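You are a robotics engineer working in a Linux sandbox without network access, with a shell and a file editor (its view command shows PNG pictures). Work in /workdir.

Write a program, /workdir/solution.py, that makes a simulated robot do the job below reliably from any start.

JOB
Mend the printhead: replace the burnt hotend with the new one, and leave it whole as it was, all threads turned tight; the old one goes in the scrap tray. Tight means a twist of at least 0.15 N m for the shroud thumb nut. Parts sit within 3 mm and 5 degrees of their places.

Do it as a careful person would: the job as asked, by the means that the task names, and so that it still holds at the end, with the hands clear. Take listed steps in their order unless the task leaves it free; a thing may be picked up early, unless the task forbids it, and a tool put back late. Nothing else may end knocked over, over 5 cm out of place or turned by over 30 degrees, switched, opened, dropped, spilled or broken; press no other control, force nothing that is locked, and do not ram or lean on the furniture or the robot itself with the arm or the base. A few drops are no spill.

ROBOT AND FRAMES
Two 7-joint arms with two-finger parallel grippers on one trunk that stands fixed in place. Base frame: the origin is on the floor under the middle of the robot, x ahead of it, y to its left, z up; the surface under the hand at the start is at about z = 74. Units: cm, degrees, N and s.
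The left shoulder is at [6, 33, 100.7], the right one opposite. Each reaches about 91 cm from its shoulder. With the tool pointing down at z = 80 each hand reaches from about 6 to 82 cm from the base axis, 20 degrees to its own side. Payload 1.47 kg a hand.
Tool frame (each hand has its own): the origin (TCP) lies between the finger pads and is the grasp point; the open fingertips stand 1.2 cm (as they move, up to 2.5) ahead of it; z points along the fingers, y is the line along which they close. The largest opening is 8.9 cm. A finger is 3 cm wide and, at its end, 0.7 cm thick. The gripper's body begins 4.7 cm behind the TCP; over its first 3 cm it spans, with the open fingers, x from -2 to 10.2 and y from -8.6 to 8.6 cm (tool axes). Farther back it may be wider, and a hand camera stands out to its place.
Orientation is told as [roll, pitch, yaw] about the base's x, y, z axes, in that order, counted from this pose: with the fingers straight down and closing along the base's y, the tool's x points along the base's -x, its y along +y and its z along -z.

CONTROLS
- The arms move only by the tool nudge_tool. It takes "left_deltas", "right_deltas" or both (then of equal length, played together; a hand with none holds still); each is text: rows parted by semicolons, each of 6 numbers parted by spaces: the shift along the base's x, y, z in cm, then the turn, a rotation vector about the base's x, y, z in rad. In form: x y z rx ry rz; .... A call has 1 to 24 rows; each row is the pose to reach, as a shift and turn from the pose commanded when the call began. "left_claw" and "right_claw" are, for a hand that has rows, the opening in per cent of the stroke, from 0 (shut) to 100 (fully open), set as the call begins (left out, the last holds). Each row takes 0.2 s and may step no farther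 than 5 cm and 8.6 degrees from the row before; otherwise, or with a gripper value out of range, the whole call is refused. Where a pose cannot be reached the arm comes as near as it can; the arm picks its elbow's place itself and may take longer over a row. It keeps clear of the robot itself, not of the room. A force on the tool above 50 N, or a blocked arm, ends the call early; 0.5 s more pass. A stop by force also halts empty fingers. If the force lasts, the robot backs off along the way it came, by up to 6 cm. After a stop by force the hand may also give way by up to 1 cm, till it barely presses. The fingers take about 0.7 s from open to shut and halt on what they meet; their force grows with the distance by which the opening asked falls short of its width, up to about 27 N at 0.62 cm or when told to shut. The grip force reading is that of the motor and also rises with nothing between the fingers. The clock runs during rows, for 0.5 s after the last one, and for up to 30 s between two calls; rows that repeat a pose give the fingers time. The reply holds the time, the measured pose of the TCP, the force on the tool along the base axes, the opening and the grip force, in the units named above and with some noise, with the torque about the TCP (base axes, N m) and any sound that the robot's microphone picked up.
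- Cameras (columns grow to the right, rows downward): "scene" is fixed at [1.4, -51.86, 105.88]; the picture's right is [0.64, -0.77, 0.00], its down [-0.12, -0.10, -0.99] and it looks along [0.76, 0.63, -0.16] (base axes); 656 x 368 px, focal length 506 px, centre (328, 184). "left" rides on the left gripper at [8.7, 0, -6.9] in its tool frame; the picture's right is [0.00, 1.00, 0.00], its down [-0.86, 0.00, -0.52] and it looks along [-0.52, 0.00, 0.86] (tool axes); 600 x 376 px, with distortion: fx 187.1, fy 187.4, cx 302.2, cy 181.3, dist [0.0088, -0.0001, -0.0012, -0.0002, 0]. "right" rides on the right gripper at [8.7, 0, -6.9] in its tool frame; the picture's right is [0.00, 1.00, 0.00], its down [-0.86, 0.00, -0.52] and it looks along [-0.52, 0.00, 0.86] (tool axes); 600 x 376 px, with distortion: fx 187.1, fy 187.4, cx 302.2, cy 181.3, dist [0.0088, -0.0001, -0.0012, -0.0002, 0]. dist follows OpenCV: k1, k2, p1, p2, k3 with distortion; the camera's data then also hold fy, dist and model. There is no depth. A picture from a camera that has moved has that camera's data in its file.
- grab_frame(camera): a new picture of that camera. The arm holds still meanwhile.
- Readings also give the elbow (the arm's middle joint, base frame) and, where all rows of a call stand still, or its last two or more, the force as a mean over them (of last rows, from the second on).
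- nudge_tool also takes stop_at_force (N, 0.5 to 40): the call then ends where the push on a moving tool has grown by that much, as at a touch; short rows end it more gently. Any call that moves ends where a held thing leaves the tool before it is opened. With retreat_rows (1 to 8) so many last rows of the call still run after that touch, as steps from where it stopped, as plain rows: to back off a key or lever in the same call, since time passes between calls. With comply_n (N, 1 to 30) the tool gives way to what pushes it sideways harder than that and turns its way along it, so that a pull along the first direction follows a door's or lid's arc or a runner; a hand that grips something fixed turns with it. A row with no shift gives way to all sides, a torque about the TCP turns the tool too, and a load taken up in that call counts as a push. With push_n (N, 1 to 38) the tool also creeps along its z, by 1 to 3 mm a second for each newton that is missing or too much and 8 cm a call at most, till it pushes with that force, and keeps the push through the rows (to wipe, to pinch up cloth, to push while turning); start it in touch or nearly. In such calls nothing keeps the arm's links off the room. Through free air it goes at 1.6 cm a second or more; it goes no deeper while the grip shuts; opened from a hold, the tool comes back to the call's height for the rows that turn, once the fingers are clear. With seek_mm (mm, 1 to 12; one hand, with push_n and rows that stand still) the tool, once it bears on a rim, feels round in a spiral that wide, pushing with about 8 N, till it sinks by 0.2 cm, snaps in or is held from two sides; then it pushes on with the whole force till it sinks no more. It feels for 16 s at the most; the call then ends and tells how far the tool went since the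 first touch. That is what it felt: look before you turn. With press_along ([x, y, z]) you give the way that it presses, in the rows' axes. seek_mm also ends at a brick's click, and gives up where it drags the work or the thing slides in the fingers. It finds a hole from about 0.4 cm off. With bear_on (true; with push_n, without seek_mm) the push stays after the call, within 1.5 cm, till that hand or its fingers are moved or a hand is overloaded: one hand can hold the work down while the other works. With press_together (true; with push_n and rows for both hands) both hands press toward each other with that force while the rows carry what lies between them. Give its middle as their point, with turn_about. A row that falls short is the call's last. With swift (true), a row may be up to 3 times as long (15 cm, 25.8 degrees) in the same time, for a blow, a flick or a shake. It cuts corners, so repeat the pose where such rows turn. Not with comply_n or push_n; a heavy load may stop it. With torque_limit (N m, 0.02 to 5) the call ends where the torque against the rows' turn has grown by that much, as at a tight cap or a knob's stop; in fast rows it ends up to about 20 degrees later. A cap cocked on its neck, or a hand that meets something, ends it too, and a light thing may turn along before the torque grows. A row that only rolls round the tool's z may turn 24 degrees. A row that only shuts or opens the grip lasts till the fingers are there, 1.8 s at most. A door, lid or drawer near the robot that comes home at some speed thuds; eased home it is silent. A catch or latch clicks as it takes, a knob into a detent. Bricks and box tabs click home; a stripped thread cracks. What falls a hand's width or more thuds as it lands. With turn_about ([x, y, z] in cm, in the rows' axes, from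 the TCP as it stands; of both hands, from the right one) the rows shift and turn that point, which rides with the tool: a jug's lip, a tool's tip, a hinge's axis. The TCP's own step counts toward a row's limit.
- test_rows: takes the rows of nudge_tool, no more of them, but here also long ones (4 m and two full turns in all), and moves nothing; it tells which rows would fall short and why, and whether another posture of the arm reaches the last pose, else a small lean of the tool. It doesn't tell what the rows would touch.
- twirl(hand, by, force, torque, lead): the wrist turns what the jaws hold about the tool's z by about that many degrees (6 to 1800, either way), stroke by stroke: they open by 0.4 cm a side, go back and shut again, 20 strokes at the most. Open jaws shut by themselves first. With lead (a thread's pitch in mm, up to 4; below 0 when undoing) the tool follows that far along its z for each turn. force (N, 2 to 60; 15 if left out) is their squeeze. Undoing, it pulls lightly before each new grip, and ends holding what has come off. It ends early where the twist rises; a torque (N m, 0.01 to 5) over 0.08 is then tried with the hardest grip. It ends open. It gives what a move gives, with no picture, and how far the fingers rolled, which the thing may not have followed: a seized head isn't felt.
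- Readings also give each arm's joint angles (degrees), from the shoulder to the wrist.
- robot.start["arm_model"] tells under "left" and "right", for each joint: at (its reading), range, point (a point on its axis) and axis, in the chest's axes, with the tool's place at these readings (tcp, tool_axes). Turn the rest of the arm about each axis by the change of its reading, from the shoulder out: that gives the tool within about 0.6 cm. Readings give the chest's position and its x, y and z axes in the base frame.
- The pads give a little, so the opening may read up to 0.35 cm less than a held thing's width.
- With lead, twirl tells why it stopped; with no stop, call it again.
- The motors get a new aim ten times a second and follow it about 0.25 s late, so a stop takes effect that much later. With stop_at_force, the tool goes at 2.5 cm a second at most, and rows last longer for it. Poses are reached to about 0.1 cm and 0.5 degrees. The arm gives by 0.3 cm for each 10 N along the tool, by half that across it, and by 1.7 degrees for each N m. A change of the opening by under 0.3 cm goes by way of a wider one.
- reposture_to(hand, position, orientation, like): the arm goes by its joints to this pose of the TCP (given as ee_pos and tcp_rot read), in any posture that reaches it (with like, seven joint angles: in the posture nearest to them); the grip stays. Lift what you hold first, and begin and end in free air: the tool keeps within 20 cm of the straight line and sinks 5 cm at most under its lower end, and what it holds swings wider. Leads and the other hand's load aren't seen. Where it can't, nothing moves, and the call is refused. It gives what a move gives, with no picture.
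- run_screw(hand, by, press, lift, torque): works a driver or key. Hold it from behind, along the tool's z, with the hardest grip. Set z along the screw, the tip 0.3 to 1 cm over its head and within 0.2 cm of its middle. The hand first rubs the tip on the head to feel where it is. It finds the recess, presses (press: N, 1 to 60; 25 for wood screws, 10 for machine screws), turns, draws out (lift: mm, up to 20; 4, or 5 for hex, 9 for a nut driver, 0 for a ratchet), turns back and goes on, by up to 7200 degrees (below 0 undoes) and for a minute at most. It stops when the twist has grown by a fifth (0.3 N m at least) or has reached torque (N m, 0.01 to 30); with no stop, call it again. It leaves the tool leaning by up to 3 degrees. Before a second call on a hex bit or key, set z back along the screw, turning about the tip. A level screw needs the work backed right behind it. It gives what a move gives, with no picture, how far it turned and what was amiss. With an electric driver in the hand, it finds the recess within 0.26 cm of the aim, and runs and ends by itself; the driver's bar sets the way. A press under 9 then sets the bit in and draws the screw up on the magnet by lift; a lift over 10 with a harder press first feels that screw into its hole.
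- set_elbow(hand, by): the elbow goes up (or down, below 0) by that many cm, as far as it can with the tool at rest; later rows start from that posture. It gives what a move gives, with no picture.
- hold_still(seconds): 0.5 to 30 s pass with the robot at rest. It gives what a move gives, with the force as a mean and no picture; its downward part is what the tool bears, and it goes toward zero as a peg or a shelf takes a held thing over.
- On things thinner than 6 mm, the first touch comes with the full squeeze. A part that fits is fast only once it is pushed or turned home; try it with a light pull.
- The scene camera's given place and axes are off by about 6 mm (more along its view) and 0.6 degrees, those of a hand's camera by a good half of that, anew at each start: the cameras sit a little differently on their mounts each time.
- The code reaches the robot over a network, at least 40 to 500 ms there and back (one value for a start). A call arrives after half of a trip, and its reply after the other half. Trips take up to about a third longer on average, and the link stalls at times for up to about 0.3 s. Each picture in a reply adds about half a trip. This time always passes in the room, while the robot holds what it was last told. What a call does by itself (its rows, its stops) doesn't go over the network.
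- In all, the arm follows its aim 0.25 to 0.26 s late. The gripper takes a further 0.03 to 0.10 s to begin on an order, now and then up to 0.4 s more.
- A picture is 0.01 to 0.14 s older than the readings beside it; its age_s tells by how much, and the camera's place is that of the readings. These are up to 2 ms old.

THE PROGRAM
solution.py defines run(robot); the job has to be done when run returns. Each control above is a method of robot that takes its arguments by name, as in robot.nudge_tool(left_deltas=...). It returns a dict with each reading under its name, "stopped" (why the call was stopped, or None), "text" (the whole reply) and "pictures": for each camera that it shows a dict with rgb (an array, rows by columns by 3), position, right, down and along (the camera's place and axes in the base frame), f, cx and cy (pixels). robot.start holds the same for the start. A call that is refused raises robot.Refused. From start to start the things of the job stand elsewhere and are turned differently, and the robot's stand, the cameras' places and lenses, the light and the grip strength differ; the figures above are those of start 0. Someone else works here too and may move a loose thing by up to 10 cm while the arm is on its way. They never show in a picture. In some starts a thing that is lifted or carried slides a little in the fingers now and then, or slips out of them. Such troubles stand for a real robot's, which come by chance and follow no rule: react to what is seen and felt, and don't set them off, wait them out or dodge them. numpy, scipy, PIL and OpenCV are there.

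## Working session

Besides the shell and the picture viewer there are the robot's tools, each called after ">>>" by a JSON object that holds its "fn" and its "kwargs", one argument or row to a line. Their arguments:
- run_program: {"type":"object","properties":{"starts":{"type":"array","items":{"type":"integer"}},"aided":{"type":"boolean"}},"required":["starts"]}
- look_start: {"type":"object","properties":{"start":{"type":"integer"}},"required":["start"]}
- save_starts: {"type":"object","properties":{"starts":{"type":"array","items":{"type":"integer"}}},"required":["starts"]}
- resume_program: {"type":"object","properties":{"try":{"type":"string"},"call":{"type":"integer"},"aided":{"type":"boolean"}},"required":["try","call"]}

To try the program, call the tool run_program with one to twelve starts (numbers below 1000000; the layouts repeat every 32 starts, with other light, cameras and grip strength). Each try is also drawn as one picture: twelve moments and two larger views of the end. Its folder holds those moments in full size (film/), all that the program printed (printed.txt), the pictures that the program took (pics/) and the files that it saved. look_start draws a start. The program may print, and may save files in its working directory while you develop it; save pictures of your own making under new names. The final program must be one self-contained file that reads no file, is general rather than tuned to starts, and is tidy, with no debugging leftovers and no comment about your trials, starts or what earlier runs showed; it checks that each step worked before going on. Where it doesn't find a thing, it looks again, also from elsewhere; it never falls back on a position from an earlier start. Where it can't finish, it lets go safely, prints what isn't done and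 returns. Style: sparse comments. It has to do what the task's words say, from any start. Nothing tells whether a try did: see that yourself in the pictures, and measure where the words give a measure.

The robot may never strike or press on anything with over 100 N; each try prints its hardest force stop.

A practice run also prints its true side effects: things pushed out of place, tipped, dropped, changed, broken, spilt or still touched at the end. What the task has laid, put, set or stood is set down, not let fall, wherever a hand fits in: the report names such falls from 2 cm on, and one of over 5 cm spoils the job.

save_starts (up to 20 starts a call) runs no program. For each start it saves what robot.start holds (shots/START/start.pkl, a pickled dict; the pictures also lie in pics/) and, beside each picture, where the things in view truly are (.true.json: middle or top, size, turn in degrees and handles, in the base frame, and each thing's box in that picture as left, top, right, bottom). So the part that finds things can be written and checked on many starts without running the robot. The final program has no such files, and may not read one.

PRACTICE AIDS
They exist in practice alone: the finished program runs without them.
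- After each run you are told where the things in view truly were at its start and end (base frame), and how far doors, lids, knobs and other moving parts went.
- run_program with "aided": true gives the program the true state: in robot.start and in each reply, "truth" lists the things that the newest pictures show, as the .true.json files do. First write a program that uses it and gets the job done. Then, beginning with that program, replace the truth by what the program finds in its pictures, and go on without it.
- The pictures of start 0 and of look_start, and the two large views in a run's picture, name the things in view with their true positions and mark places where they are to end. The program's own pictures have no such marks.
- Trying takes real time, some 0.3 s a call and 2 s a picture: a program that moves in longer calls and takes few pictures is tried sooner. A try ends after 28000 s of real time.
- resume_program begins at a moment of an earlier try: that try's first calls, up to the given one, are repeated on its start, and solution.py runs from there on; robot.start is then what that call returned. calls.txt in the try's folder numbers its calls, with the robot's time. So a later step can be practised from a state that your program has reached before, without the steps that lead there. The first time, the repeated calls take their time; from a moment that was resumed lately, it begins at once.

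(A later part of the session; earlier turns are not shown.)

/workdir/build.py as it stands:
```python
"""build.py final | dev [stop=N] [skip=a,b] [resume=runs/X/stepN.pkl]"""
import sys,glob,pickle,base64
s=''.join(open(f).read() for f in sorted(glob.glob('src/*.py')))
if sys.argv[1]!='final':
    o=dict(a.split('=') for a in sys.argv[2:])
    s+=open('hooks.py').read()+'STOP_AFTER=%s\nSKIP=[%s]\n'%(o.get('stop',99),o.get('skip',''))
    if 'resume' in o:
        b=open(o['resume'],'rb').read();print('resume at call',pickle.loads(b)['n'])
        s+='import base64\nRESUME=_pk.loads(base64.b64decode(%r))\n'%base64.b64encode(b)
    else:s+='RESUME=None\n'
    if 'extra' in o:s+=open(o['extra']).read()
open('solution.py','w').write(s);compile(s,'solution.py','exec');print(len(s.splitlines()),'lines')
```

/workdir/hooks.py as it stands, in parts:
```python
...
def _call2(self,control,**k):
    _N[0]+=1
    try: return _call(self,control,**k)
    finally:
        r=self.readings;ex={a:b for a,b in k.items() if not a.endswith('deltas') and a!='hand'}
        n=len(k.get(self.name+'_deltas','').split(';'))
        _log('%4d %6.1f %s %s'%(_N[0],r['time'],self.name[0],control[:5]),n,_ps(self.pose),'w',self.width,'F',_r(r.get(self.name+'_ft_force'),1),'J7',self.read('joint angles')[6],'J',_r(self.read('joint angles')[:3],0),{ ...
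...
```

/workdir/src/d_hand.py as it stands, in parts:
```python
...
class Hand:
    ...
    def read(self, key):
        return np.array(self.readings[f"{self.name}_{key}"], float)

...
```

```bash
cd /workdir && cat src/f_handling.py
```

```text
# ---------------------------------------------------------------- handling

HOVER = 4.5
LOOKOUTS = [(52, 16, 99, 10, -20), (56, 24, 96, 25, -25), (45, 13, 102, 10, -10)]
Pick = namedtuple("Pick", "cost hand pose grip opening")


def opening_for(grip):
    return min(grip.width + 2.0, 1.4 * max(grip.width, 3.0))


def is_plain(grip):
    return not (grip.rest or grip.across or grip.offset)


class Handling:
    """Finding, picking up, carrying and setting down."""

    def __init__(self, robot):
        readings = dict(robot.start)
        self.hands = [Hand(robot, name, readings) for name in ("left", "right")]
        self.scene = Scene()

    @property
    def main(self):
        """The hand on the printhead's side; its camera is the calibrated one."""
        return self.hands[0 if self.scene.side > 0 else 1]

    def travel(self, hand, target, opening=None):
        """Goes to a pose over whatever lies between; what is carried stays low."""
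        for other in self.hands:
            if other is not hand and np.linalg.norm(other.pose.p - other.home.p) > 3 and target is not hand.home:
                self.park(other)
        start, step = hand.pose, 1.3 if hand.part else 2.5
        if flat_distance(start.p, target.p) < 0.8 and angle_between(start.R, target.R) < 6:
            return hand.move(target, opening)
        points, line = hand.outline(opening or 0), [start] + hand.line(start, target, step)
        heights = []
        for pose in line:
            height = min(start.p[2], target.p[2]) if hand.part else pose.p[2]
            height = max(height, BENCH + 3.1 - (points @ pose.R[2]).min())
            while height < BENCH + 27 and self.scene.room(hand.at_height(pose, height).apply(points), hand.part) < 0.9:
                height += 0.4
            heights.append(height)
        heights = np.maximum(heights, np.maximum(heights[1:] + heights[-1:], heights[:1] + heights[:-1]))
        heights = np.minimum(np.maximum.accumulate(heights), np.maximum.accumulate(heights[::-1])[::-1])
        corners = [start, *map(hand.at_height, line, heights), target]
        path = [pose for a, b in zip(corners, corners[1:]) for pose in hand.line(a, b, step * 1.2)]
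        hand.follow(path, opening)

    def park(self, hand):
        self.travel(hand, hand.home)
        hand.square_up()

    def lookout(self, hand, number):
        x, y, z, yaw, pitch = LOOKOUTS[number]
        return Pose(np.array([x, y * hand.side, z], float), tool_axes(yaw * hand.side, pitch))

    def viewpoints(self, point, distances):
        """Up to three posts, each a hand and its pose, that look down at a point from different sides."""
        hand = min(self.hands, key=lambda hand: (max(70, flat_distance(point, hand.shoulder)), hand is not self.main))
        sight, chosen = np.array([-0.45, 0, 0.89]), []
        for distance, pitch, yaw in product(distances, (0, -22, 22), range(20, 380, 30)):
            axes = tool_axes(yaw * hand.side, pitch)
            tool = Pose(point - axes @ (sight * distance + [8.7, 0, -6.9]), axes)
            fresh = all(axes @ sight @ (other.R @ sight) < 0.8 for other in chosen)
            if fresh and hand.reaches(tool, 0.5) and self.scene.room(tool.apply(gripper_points(8.85))) > 1.5:
                chosen.append(tool)
        now = hand.read("joint angles")[6]
        return [(hand, tool) for tool in sorted(chosen[:3], key=lambda tool: -np.sign(now) * hand.wrist_angle(tool))]

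    def look_for(self, hand, part):
        view = hand.look()
        if part is self.scene.burnt:
            view.hide(self.scene.dark_things())
        return view

    def look_from(self, hand, tool, part=None):
        with suppress(FallsShort):
            self.travel(hand, tool, 8.85)
        return self.look_for(hand, part)

    def find(self, part):
        scene, strength, fins = self.scene, 0, None
        if part is scene.burnt and flat_distance(part.pose.p, scene.head.p) < 13:
            posts = self.viewpoints(scene.head.p + UP * 3.5, (16, 22, 29, 38))
            strength, fins = scene.find_fins([self.look_from(*post) for post in posts])
            if flat_distance(fins.p, part.seat.p) < 0.5 and abs(fins.p[2] - part.seat.p[2]) < 0.7 and not part.failed:
                fins = part.seat
        pose = fins if strength > 0.1 and scene.at_head(part, fins) else self.look_round(part) or fins
        if pose is None:
            raise GiveUp(f"the {part.name} is nowhere to be seen")
        part.find_at(pose)

    def look_round(self, part):
        """Looks for a part where it was last seen, round the printhead, and from farther off."""
        scene = self.scene
        places = [scene.head.p + UP * 2]
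        if part.pose is not None:
            places.insert(0, np.r_[part.pose.p[:2], BENCH + 1])
        posts = [post for place in places for post in self.viewpoints(place, (24, 32))]
        posts += [(hand, self.lookout(hand, number)) for number in range(len(LOOKOUTS)) for hand in self.hands]
        for hand, tool in posts:
            view = self.look_from(hand, tool, part)
            if part is scene.tray:
                poses = [scene.search(part, [view])]
            else:
                poses = (self.examine(part, view, pixel, point) for pixel, point in scene.sightings(part, view)[:2])
            pose = next((pose for pose in poses if pose is not None), None)
            if pose is not None:
                return pose
        return None

    def examine(self, part, view, pixel, point):
        """Looks from all sides at something of the part's colour; returns the part's pose, if that is what it is."""
        for height in (6, 3.5):
            raised = view.on_plane(pixel, BENCH + height)
            if box_distance(raised, self.scene.head, (-3, -6, 0), (4.3, 6, 8)) < 0:
                point = view.on_plane(pixel, BENCH + 4.5)
        views = [self.look_from(*post, part) for post in self.viewpoints(point, (17, 22, 29, 38))]
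        return self.scene.recognise(part, views, point)

    def check_place(self, hand, part):
        """Looks at a loose part from near by; tells whether it is where it was thought to be."""
        view, before = self.look_for(hand, part), part.pose
        pose, score = fit(part.shape, [view], before, (0.7, 0.7, 0, 0, 0, 10))
        marked = part.by_mark(view, pose)
        if marked is not None:
            pose = marked
        elif part is self.scene.tray or score < 0.45:
            pose = self.scene.search(part, [view]) if part is self.scene.tray else None
        if pose is None:
            part.lose(before)
            raise Trouble(f"the {part.name} is not where it was")
        part.pose = pose
        return flat_distance(pose.p, before.p) < 1.2

    def room_for(self, hand, part, pose, grip, opening=None, spare=0.0):
        """How much room the open hand has on its way down to a grip; below 0 if it cannot get there."""
        tool = pose.times(grip.pose)
        if tool.R[2, 2] > -0.1 or not hand.reaches(tool, spare) or hand.stretch(tool.shifted(UP * HOVER)) > 64.7:
            return -1
        points = tool.apply(gripper_points(opening or opening_for(grip)))
        if points[:, 2].min() < BENCH + 0.15:
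            return -1
        return self.scene.room(np.vstack([points, points + UP * 1.2, points + UP * 2.4]), part)

    def picks(self, part):
        """The ways to take hold of a part where it lies, the best first."""
        picks = []
        for hand, pose, grip in product(self.hands, part.alike(part.pose), part.grips):
            tool = pose.times(grip.pose)
            tilt = np.degrees(np.arccos(np.clip(-tool.R[2, 2], -1, 1)))
            fitting = hand is self.main and tilt < 5 and is_plain(grip) if part.seated else tilt < 42
            tried = sum(np.linalg.norm(tool.p - other.p) < 0.8 and angle_between(tool.R, other.R) < 12 for other in part.failed)
            cost = tilt / 8 + 2 * abs(grip.offset) + max(0, grip.width - 4.6) + 4 * tried + (hand is not self.main)
            cost += abs(hand.wrist_angle(tool) + 55) / 250 + max(0, hand.stretch(tool) - 63)
            for opening, extra in ((opening_for(grip), 0), (grip.width + 1, 2.5)) if fitting else ():
                room = self.room_for(hand, part, pose, grip, opening)
                if room > -0.5:
                    picks.append(Pick(cost + extra + 12 * max(0, 0.4 - room), hand, pose, grip, opening))
                if room > 0.2:
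                    break
        return sorted(picks, key=lambda pick: pick.cost)

    def spots(self, part, pose):
        """Free places for a part in a given pose, turned about the upright at will; the handiest first."""
        scene, spots = self.scene, self.scene.open_spots
        spots = spots[scene.clearance(spots + UP, part) > 3.9]
        spots = spots[[not scene.in_tray(spot, 1) and scene.card.local(spot)[0] < -8 for spot in spots]]
        choices = product(spots, range(-165, 181, 15))
        for spot, swing in sorted(choices, key=lambda c: flat_distance(c[0], pose.p) + abs(c[1]) / 12):
            place = part.shape.on_bench(spot, turn("z", swing) @ pose.R)
            if scene.room(place.apply(part.shape.corners), part) > 2.9:
                yield place

    def flat_spots(self, part, pose, grip):
        return self.spots(part, part.shape.lying(pose.p, heading(pose.R[:, 1]) - 90, grip.rest))

    def plan(self, part, goals):
        """A pick and where to take the part: to a goal, or else to a spot from which it can get there.

        goals: gives the part's poses that would do for a hand and a grip.
        """
        ends = []
        for hand, grip in product(self.hands, part.grips):
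            goal = next((goal for goal in goals(hand, grip) if self.room_for(hand, part, goal, grip) > 0.35), None)
            if goal is not None:
                ends.append((hand, grip, goal))
        picks = self.picks(part)
        lies_well = part.seated or part is self.scene.burnt or not self.scene.at_head(part)
        for pick, (hand, grip, goal) in product(picks if lies_well else (), ends):
            if pick.hand is hand and pick.grip is grip and pick.cost < max(picks[0].cost, 1) + 4.5 + 3 * part.relays:
                return pick, goal, True
        for pick in picks[:5] if ends else ():
            onward = [(hand, grip) for hand, grip, _ in ends if abs(grip.rest) == abs(pick.grip.rest)]
            onward = sorted(onward, key=lambda way: (not is_plain(way[1]), abs(way[1].lean)))[:4]
            for spot in self.flat_spots(part, pick.pose, pick.grip):
                if self.room_for(pick.hand, part, spot, pick.grip) > 0.5 and (not onward or any(
                        self.room_for(hand, part, pose, grip, spare=1.2) > 0.8
                        for (hand, grip), pose in product(onward, part.alike(spot)) if abs(pose.R[2, 1]) < 0.1)):
                    return pick, spot, False
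        part.lose(part.pose)
        raise Trouble(f"there is no way to move the {part.name}")

    def fetch(self, part, goals):
        """Gets a part into a hand that can take it to one of the goals; returns both."""
        for _ in range(6):
            pick, goal, final = self.plan(part, goals)
            if self.take(part, pick):
                part.relays = 0 if final else part.relays + 1
                if final:
                    return pick.hand, goal
                self.set_down(pick.hand, goal)
                if pick.grip.rest != 0 or pick.pose.R[2, 2] < 0.95:
                    self.find(part)
                    break
        raise Trouble(f"the {part.name} is not yet in hand")

    def reach_round(self, hand, part, tool, opening):
        self.travel(hand, tool.shifted(UP * 3), opening)
        hand.settle(tool.shifted(UP * 3), 0.2)
        if hand.feel(tool.p - hand.pose.p, 5, step=0.35):
            self.miss(hand, part, opening)
        hand.settle(tool, 0.07 if part.seated else 0.15)

    def miss(self, hand, part, opening):
        hand.set_fingers(opening)
        hand.rise(HOVER)
        if not part.seated:
            part.lose(part.pose)
        raise Trouble(f"the fingers did not get hold of the {part.name}")

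    def take(self, part, pick):
        """Takes hold of a part and lifts it; returns False if it is seen to have moved."""
        _, hand, pose, grip, opening = pick
        turned = part.pose.R.T @ pose.R
        part.failed.append(pose.times(grip.pose))
        if not self.scene.at_head(part) or (part.pose.p[2] < BENCH + 1.6 and part is not self.scene.burnt):
            self.travel(hand, pose.times(grip.pose).shifted(UP * HOVER), opening + 1)
            if not self.check_place(hand, part):
                return False
            pose = Pose(part.pose.p, part.pose.R @ turned)
        self.reach_round(hand, part, pose.times(grip.pose), opening)
        hand.set_fingers(0)
        if not 0.7 * grip.width < hand.width < grip.width + 0.25:
            self.miss(hand, part, opening)
        hand.part, hand.grip, hand.hold = part, grip, Pose(hand.pose.local(pose.p), grip.pose.R.T)
        hand.hold.p[1] = grip.pose.inverse().p[1]
        part.failed = []
        self.lift(hand)
        return True

    def lift(self, hand):
        """Draws the held part out of its seat, or out from under the printhead's edge."""
        part, scene = hand.part, self.scene
        if scene.at_head(part):
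            points = hand.pose.apply(hand.outline())
            points = points[scene.clearance(points, part) > 0.3]

            def snags(aside):
                shifts = [aside / 2 + UP * 0.3] + [aside + UP * height for height in np.arange(0.3, 4, 0.4)]
                return sum((scene.clearance(points + shift, part) < 0.15).sum() for shift in shifts)

            asides = [turn("z", yaw) @ [far, 0, 0] for far in (1.5, 3) for yaw in range(0, 360, 45)]
            aside = min([np.zeros(3)] + ([] if part.seated else asides), key=snags)
            if aside.any():
                hand.feel(UP * 0.3, 12)
                hand.feel(aside, 8, step=0.2)
            if hand.feel(UP * 1.8, 12, step=0.2):
                hand.let_go(hand.width + 1.5)
                hand.rise(HOVER)
                if np.linalg.norm(part.pose.p - part.seat.p) < 0.8:
                    part.pose, part.seated = part.seat, True
                else:
                    part.lose(part.pose)
                raise Trouble(f"the {part.name} does not come free")
        part.seated = False

    def set_down(self, hand, goal):
        """Should this fail, the spot is not used again."""
        part, spots = hand.part, self.scene.open_spots
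        self.scene.open_spots = spots[flat_distance(spots, goal.p) > 3]
        tool = goal.times(hand.hold.inverse())
        self.travel(hand, tool.shifted(UP * 2.6))
        hand.settle(tool.shifted(UP * 2.6), 0.4)
        touched = hand.feel(tool.p + UP * 0.9 - hand.pose.p, 3, step=0.3) or hand.feel(-UP * 2.2, 2.5)
        if touched and hand.pose.p[2] > tool.p[2] + 1.4:
            hand.rise(3)
            raise Trouble(f"something is in the way of the {part.name}")
        self.scene.open_spots = spots
        tipped = tool.R[2, 2] > -0.75
        if tipped:
            hand.rise(0.2)
        hand.let_go(hand.width + 1.2)
        part.pose = Pose(np.r_[part.pose.p[:2], goal.p[2]], goal.R)
        hand.move(hand.pose.shifted(UP - 6 * tool.R[:, 2] if tipped else UP * HOVER))

    def put_by(self, hand):
        """Sets the held part down on the nearest free spot."""
        part, grip = hand.part, hand.grip
        spots = self.flat_spots(part, hand.pose.times(hand.hold), grip)
        spots = (spot for spot in spots if abs(hand.wrist_travel(spot.times(grip.pose))) < 190)
        spot = next((spot for spot in spots if self.room_for(hand, part, spot, grip, spare=1) > 0.5), None)
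        if spot is None:
            raise GiveUp(f"there is no room for the {part.name}")
        self.set_down(hand, spot)
        self.check_place(hand, part)

    def take_away(self, part):
        """Moves a part from the printhead to a free spot."""
        while self.scene.at_head(part):
            picks = self.picks(part)
            if not picks:
                part.lose(part.pose)
                raise Trouble(f"there is no way to take hold of the {part.name}")
            seated = part.seated
            if self.take(part, picks[0]):
                self.put_by(picks[0].hand)
                if not seated and part.mark:
                    self.find(part)

    def stand_up(self, part):
        """Tips a part that lies on its side or its top till it is upright.

        A nut takes a quarter turn at a time. The shroud is stood on an ear, past its balance, and let sink.
        """

        def tipped(hand, grip):
            rest = 180 if part.pose.R[2, 2] < -0.6 else 90
            axes = tool_axes(180, 80 if part.shape is SHROUD and rest == 180 else 50) @ grip.pose.R.T
            if hand is not self.main or grip[2:] != (rest, rest == 180, -25, 0) or axes[2, 2] < -0.5:
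                return ()
            return (spot.shifted(UP * 0.6) for spot in islice(self.spots(part, Pose(part.pose.p, axes)), 1500))

        for _ in range(6):
            self.take_away(part)
            if part.mark is None or part.pose.R[2, 2] > 0.9:
                return
            self.set_down(*self.fetch(part, tipped))
            self.find(part)
        raise Trouble(f"the {part.name} does not stand up")

    def regroup(self):
        """Puts by what is held, and finds what has gone astray or may have been knocked by it."""
        scene = self.scene
        for hand in self.hands:
            if part := hand.part:
                self.put_by(hand)
                part.lose(part.pose)
            if abs(hand.read("joint angles")[2]) > 65:
                self.park(hand)
        for _ in range(20):
            part = next((part for part in [scene.tray] + scene.parts if part.missing), None)
            if part is None:
                break
            before = part.pose
            self.find(part)
            if part is not scene.tray and scene.in_tray(part.pose.p, 4):
                scene.tray.lose(scene.tray.pose)
            if before is not None and np.linalg.norm(part.pose.p - before.p) > 2:
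                for other in scene.parts:
                    known = other is part or other.seated or other.missing or (other is scene.burnt and scene.scrapped())
                    if not known and flat_distance(other.pose.p, part.pose.p) < (13 if part is scene.tray else 9):
                        other.lose(other.pose)
```

```bash
cd /workdir && cat src/g_job.py
```

```text
# ---------------------------------------------------------------- the job

class Job(Handling):
    def survey(self):
        scene, views = self.scene, {hand: [] for hand in self.hands}
        for hand in self.hands:
            hand.square_up()
        for number in range(len(LOOKOUTS)):
            for hand in self.hands:
                hand.move(self.lookout(hand, number), 8.85, step=4.0)
            for hand in self.hands:
                views[hand].append(hand.look())
            every = sum(views.values(), [])
            if scene.find_head(every) and scene.find_card(every) and scene.find_open_spots(every):
                break
        else:
            raise GiveUp("the printhead was not found")
        scene.side = 1 if scene.head.p[1] > -2 else -1
        for part in (scene.tray, scene.new):
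            part.pose = scene.search(part, every)
            part.missing = part.pose is None
        self.calibrate()
        scene.find_card(views[self.main])

    def calibrate(self):
        """Finds the printhead and the main camera's true place together, from looks all round."""
        hand, scene, sights = self.main, self.scene, []

        def marks(values):
            head = Pose(values[6:9], turn("z", values[9]))
            return head, head.apply([(0, STUD_SPAN, EAR_TOP + 1.7), (0, -STUD_SPAN, EAR_TOP + 1.7),
                                     (0, 0, EAR_TOP + 0.94 + values[10])])

        def misfit(values):
            places = marks(values)[1]
            errors = [(view.project(places[i], view.camera(values[:6])) - pixel) / 0.3 for view, i, pixel in sights]
            return np.concatenate(errors + [values[:3] / 0.5, values[3:6] / 0.012, [(values[8] - BENCH) / 0.02],
                                            (values[6:10] - start[6:10]) / 5, values[10:] / 0.04])

        values = start = np.r_[hand.mount, scene.head.p, heading(scene.head.R[:, 0]), 0]
        for back, up, yaw in [(2, 17, 25), (0, 11.5, 25), (0, 11.5, 80), (0, 11.5, 130), (0, 11.5, 190), (0, 11.5, 255)]:
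            tool = Pose(scene.head.apply([-back, 0, up]), tool_axes(yaw * hand.side))
            while scene.room(tool.apply(gripper_points(8.85))) < 1.5:
                tool = tool.shifted([-1, 0, 0.5])
            view = self.look_from(hand, tool)
            nuts = [fit(NUT, [view], nut.seat, (1, 1, 0, 0, 0, 0), blurs=(5, 2.5, 0.8))[0] for nut in scene.nuts]
            guesses = [nut.apply([0, 0, 0.85]) for nut in nuts]
            guesses.append(np.mean(guesses, 0) - UP * 0.76)
            for i, guess in enumerate(guesses):
                pixel = view.disc(guess, "hub" if i == 2 else "insert")
                if pixel is not None:
                    sights.append((view, i, pixel))
            result = least_squares(misfit, values, loss="soft_l1", x_scale="jac")
            values = result.x
            hand.mount[:] = values[:6]
            scene.place_head(marks(values)[0])
        if len(sights) < 10 or np.median(abs(result.fun[:2 * len(sights)])) > 2:
            raise Trouble("the looks at the printhead do not agree")

    def reach_nut(self, nut):
        grip = nut.grips[0]
        self.reach_round(self.main, nut, nut.pose.times(grip.pose), opening_for(grip))

    def take_off_nut(self, nut):
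        hand = self.main
        if nut.seated:
            self.reach_nut(nut)
            turned, stopped = 0, ""
            while "come off" not in stopped:
                if turned > 2 * THREAD_DEGREES or hand.width < EMPTY:
                    hand.rise(HOVER, 4.2)
                    nut.lose(nut.seat)
                    raise Trouble("a thumb nut did not come off in the fingers")
                rolled, stopped = hand.twirl(-1800, force=40)
                turned += max(rolled, 200)
            hand.part, hand.grip, hand.hold = nut, nut.grips[0], nut.grips[0].pose.inverse()
            hand.set_fingers(0)
            self.lift(hand)
            self.put_by(hand)
        self.take_away(nut)

    def take_off_shroud(self):
        self.take_away(self.scene.shroud)

    def tray_places(self):
        scene, part = self.scene, self.scene.burnt
        offsets = sorted(product((0, -1.3, 1.3, -2.6, 2.6), (0, -1.1, 1.1, -2.1, 2.1)), key=lambda o: np.hypot(*o))
        places = [scene.lying(part, scene.tray.pose.apply([x, y, 0]), yaw) for x, y in offsets for yaw in range(0, 360, 15)]
        return [place for place in places if scene.in_tray(place.apply(part.shape.corners), -0.9).all()]

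    def scrap_old_hotend(self):
        scene, part = self.scene, self.scene.burnt
        if scene.scrapped():
            return
        places = self.tray_places()
        hand, _ = self.fetch(part, lambda hand, grip: places * is_plain(grip))
        grip = hand.grip._replace(pose=hand.hold.inverse())
        for looks in range(4):
            places = sorted(self.tray_places(), key=lambda place: abs(hand.wrist_travel(place.times(grip.pose))) // 40)
            goal = next((place for place in places if self.room_for(hand, part, place, grip) > 0.8), None)
            goal = goal or next((place for place in places if self.room_for(hand, part, place, grip) > 0.2), None)
            if goal is None:
                raise Trouble("the scrap tray is out of this hand's reach")
            tool = goal.times(grip.pose)
            if looks and flat_distance(tool.p, hand.pose.p) < 2.5:
                break
            self.travel(hand, tool.shifted(UP * 3.5))
            self.check_place(hand, scene.tray)
        self.set_down(hand, goal)
        self.check_place(hand, scene.tray)
        self.check_place(hand, part)
        if not scene.scrapped():
            raise Trouble("the burnt hotend is not in the tray")

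    def seen_hold(self, hand):
        """The held part's pose in the tool's frame, supposing that it has not slid along the fingers."""
        part, tool, view = hand.part, hand.pose, hand.look()
        expected = tool.times(hand.hold)
        if part.mark:
            pose = part.by_mark(view, expected)
        else:
            pose, score = fit(part.shape, [view], expected, (0.5, 0, 0, 0, 0, 0), tool.R)
            pose = pose if score > 0.5 else None
        if pose is None or flat_distance(pose.p, expected.p) > 0.3:
            raise Trouble(f"the {part.name} has shifted in the fingers")
        return tool.inverse().times(pose)

    def bring_over_seat(self, part, above):
        """Fetches a part and holds it at an offset from its seat; returns the tool's pose with the part home."""
        self.stand_up(part)
        hand, goal = self.fetch(part, lambda hand, grip: [part.seat] * (hand is self.main and is_plain(grip) and not grip.lean))
        before = hand.hold = self.seen_hold(hand)
        self.travel(hand, goal.times(hand.hold.inverse()).shifted(above))
        hand.hold = self.seen_hold(hand)
        if np.linalg.norm(hand.hold.p - before.p) > 0.18:
            raise Trouble(f"the {part.name} has slid in the fingers")
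        tool = goal.times(hand.hold.inverse())
        hand.settle(tool.shifted(above), 0.06)
        return tool

    def sink_onto_studs(self, tool):
        hand = self.main
        hand.feel(UP * (tool.p[2] - hand.pose.p[2] - 0.5), 3, step=0.1)
        if hand.pose.p[2] > tool.p[2] + 0.27:
            hand.rows(np.zeros((5, 6)), push_n=6, seek_mm=3)
        if hand.pose.p[2] > tool.p[2] + 0.27:
            hand.feel(UP * 2, 12, step=0.2)
            raise Trouble(f"the {hand.part.name} does not go onto its stud")

    def leave_in_seat(self, part):
        hand = self.main
        hand.let_go(opening_for(part.grips[0]))
        hand.rise(3)
        view = hand.look()
        pose, score = fit(part.shape, [view], part.seat, (0.3, 0.3, 0, 0, 0, 3))
        marked = part.by_mark(view, pose)
        pose = marked or pose
        seen = marked is not None or score > 0.5
        if not seen or np.linalg.norm(pose.p - part.seat.p) > 0.27 or angle_between(pose.R, part.seat.R) > 4:
            part.lose(part.pose)
            raise Trouble(f"the {part.name} does not sit right")
        part.pose, part.seated = part.seat, True

    def fit_new_hotend(self):
        hand, part, inward = self.main, self.scene.new, self.scene.head.R[:, 0]
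        tool = self.bring_over_seat(part, UP * 1.9 - inward * 0.3)
        # Low enough for the fins to meet the fork, yet with the collar above it; then the neck drops in.
        placed = not hand.feel(UP * (tool.p[2] + 1.12 - hand.pose.p[2]), 3, step=0.1)
        placed = placed and hand.feel(inward * 0.8, 2.5, step=0.04)
        for force in (6, 14) if placed else ():
            hand.feel(UP * (tool.p[2] - hand.pose.p[2] - 0.4), force, step=0.1)
            if hand.pose.p[2] < tool.p[2] + 0.2:
                return self.leave_in_seat(part)
        hand.feel(UP * 2, 15, step=0.2)
        raise Trouble("the new hotend does not go into its cradle")

    def fit_shroud(self):
        self.sink_onto_studs(self.bring_over_seat(self.scene.shroud, UP * 1.9))
        self.leave_in_seat(self.scene.shroud)

    def nut_gap(self, nut):
        """How far a nut on its stud stands above its seat, or None if it is not seen there."""
        view = self.main.look()
        gaps = np.arange(-0.5, 1.5, 0.01)
        for guess in (0, 0.4, 0.8):
            pixel = view.disc(nut.seat.p + UP * (0.85 + guess), "insert")
            if pixel is not None:
                errors = np.linalg.norm(view.project(nut.seat.p + np.outer(gaps + 0.85, UP)) - pixel, axis=1)
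                return gaps[errors.argmin()] if errors.min() < 4 else None
        return None

    def fit_nut(self, nut):
        hand = self.main
        if nut.seated:
            self.reach_nut(nut)
        else:
            tool = self.bring_over_seat(nut, UP * (THREAD_LENGTH + 1.1))
            self.sink_onto_studs(tool.shifted(UP * THREAD_LENGTH))
            hand.part, nut.pose, nut.seated = None, nut.seat, True
        turned, tight = 0, False
        while not tight and turned < THREAD_DEGREES + 600 and hand.width > EMPTY:
            rolled, stopped = hand.twirl(int(np.clip(THREAD_DEGREES + 200 - turned, 200, 1800)), force=20, torque=TIGHT)
            turned += max(rolled, 50)
            tight = "rose to the torque" in stopped
        for torque in (0.19, 0.17):
            tight = tight or "rose to the torque" in hand.twirl(120, force=40, torque=torque)[1]
        hand.rise(2)
        self.travel(hand, nut.seat.times(nut.grips[0].pose).shifted(UP * 3), 5.2)
        gap = self.nut_gap(nut)
        if gap is None or gap > 0.7:
            nut.lose(nut.seat)
            raise Trouble("a thumb nut is not on its thread")
        nut.pose = nut.seat.shifted(UP * max(gap, 0))
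        if gap > 0.2 and tight:
            self.take_off_nut(nut)
            raise Trouble("a thumb nut jammed before it was home")
        if gap > 0.2 or not tight:
            raise Trouble("a thumb nut is not tight yet")

    def attempt(self, step, *arguments):
        for _ in range(15):
            try:
                if self.scene.card is not None:
                    self.regroup()
                return step(*arguments)
            except Trouble as trouble:
                print(f"Trying again: {trouble}.")
        raise GiveUp("the step failed again and again")

    def stand_back(self):
        for hand in self.hands:
            try:
                if hand.part:
                    self.put_by(hand)
                if self.scene.card is not None:
                    self.travel(hand, hand.home)
            except (Trouble, GiveUp) as trouble:
                print(f"While standing back: {trouble}.")


def run(robot):
    job = Job(robot)
    first, second = job.scene.nuts
    steps = [("find the printhead", job.survey),
             ("take off the first thumb nut", job.take_off_nut, first),
             ("take off the second thumb nut", job.take_off_nut, second),
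             ("take off the fan shroud", job.take_off_shroud),
             ("put the burnt hotend in the scrap tray", job.scrap_old_hotend),
             ("fit the new hotend", job.fit_new_hotend),
             ("fit the fan shroud", job.fit_shroud),
             ("fit and tighten the first thumb nut", job.fit_nut, first),
             ("fit and tighten the second thumb nut", job.fit_nut, second)]
    try:
        while steps:
            job.attempt(*steps[0][1:])
            steps.pop(0)
        print("The printhead is mended.")
    except (GiveUp, robot.Refused) as reason:
        print(f"Stopped: {reason}. Not done: {'; '.join(step[0] for step in steps)}.")
    job.stand_back()
```

```bash
cd /workdir && python3 - <<'E'
s=open('hooks.py').read()
s=s.replace("if not a.endswith('deltas') and a!='hand'}","if not a.endswith('deltas') and a!='hand' and not isinstance(b,list)}")
open('hooks.py','w').write(s)
E
cp -r src src_v5; python3 build.py dev stop=1; cat lg.sh; cat x_drop.py; ls runs | tail -20
```

```text
1548 lines
#!/bin/bash
# lg.sh run from to [all]
awk -v a=$2 -v b=$3 '{ if ($1 ~ /^[0-9]+$/) n=$1; if (n>=a && n<=b) print }' runs/${1/_/_start}/log.txt | sed -e "s/truth //; s/ nudge//; s/row [0-9]* (.* hand): the force on the tool changed.*/TOUCH/; s/{'claw': [0-9.]*}//; s/shroud thumb //; s/, /,/g; s/        /   /; s/ t\[-\?0\.[0-9],-\?0\.[0-9]\]//g" | cut -c1-170
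_RNG=[None];_DROPS={};_follow=Hand.follow;_init=Job.__init__
def _init2(self,robot):
    _init(self,robot);_JOB[0]=self;_RNG[0]=np.random.default_rng(int(abs(robot.start['left_ee_pos'][0])*100+abs(robot.start['right_ee_pos'][1])*1e4)+SEED)
Job.__init__=_init2
SEED=0;PDROP={2:.3,3:.3,4:.6,5:.6,6:.7,7:.6,8:.5,9:.5};MAXD=1
def _follow2(self,path,opening=None):
    rng=_RNG[0];sc=_JOB[0].scene;st=_STEP[0]
    if self.part and len(path)>4 and _DROPS.get(st,0)<MAXD and rng.random()<PDROP.get(st,0):
        w=np.array([3. if sc.at_head(self.part,p.times(self.hold)) else 1. for p in path]);k=rng.choice(len(path),p=w/w.sum())
        _DROPS[st]=_DROPS.get(st,0)+1;_follow(self,path[:k+1],opening);part=self.part
        self.let_go(self.width+1.5);part.lose(part.pose)
        raise Trouble('DROP %s at %s'%(part.name,_r(sc.head.local(part.pose.p),1)))
    return _follow(self,path,opening)
Hand.follow=_follow2
def _fit_nut(self,nut):
    tool=self.bring_over_seat(nut,UP*(THREAD_LENGTH+1.1));self.sink_onto_studs(tool.shifted(UP*THREAD_LENGTH))
    h=self.main;h.part,nut.pose,nut.seated=None,nut.seat,True;h.twirl(170,force=20,torque=TIGHT);h.rise(3)
_fit_nut.__name__='fit_nut';Job.fit_nut=_fit_nut
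_feel=Hand.feel
def _feel2(self,shift,force,step=0.15):
    rng=_RNG[0];sc=_JOB[0].scene;st=_STEP[0]
    if self.part and shift[2]>1.7 and force==12 and _DROPS.get(st,0)<MAXD and rng.random()<0.2:
        _DROPS[st]=_DROPS.get(st,0)+1;_feel(self,shift*rng.uniform(.3,1),force,step);part=self.part
        self.let_go(self.width+1.0);part.lose(part.pose)
        raise Trouble('DROP in lift %s at %s'%(part.name,_r(sc.head.local(part.pose.p),1)))
    return _feel(self,shift,force,step)
Hand.feel=_feel2
026_start109
026_start120
026_start125
026_start127
026_start97
028_start120
029_start120
030_start0
031_start132
031_start133
031_start135
031_start137
031_start139
031_start140
031_start142
031_start143
031_start144
031_start145
031_start146
031_start147
```

>>> {"fn": "run_program", "kwargs": {
  "starts": [132],
  "aided": true
}}

```text
start 132: the program ran to its end; ended at 41 s after 23 calls; force stops 0; side effects: none; picture: runs/032_start132/film.png
truly, at the start (base frame, cm): new hotend middle [57.9, -6.4, 75.1], turned 38.0 degrees; fan shroud middle [71.5, 15.5, 79.1], turned -90.0 degrees; shroud thumb nut middle [71.5, 20.3, 80.4], turned -90.0 degrees; shroud thumb nut middle [71.5, 10.7, 80.4], turned -90.0 degrees; burnt hotend middle [71.2, 15.5, 78.0], turned -90.0 degrees; scrap top [73.2, -10.2, 74.4], turned -78.0 degrees; scrap tray middle [73.2, -10.2, 75.4], turned -78.0 degrees
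truly, at the end (base frame, cm): new hotend middle [57.9, -6.4, 75.1], turned 38.0 degrees; fan shroud middle [71.5, 15.5, 79.1], turned -90.0 degrees; shroud thumb nut middle [71.5, 20.3, 80.4], turned -90.0 degrees; shroud thumb nut middle [71.5, 10.7, 80.4], turned -90.0 degrees; burnt hotend middle [71.2, 15.5, 78.0], turned -90.0 degrees; scrap top [73.2, -10.2, 74.4], turned -78.0 degrees
[20] The printhead is mended.
```

```bash
cd /workdir && python3 build.py dev
```

```text
1548 lines
```

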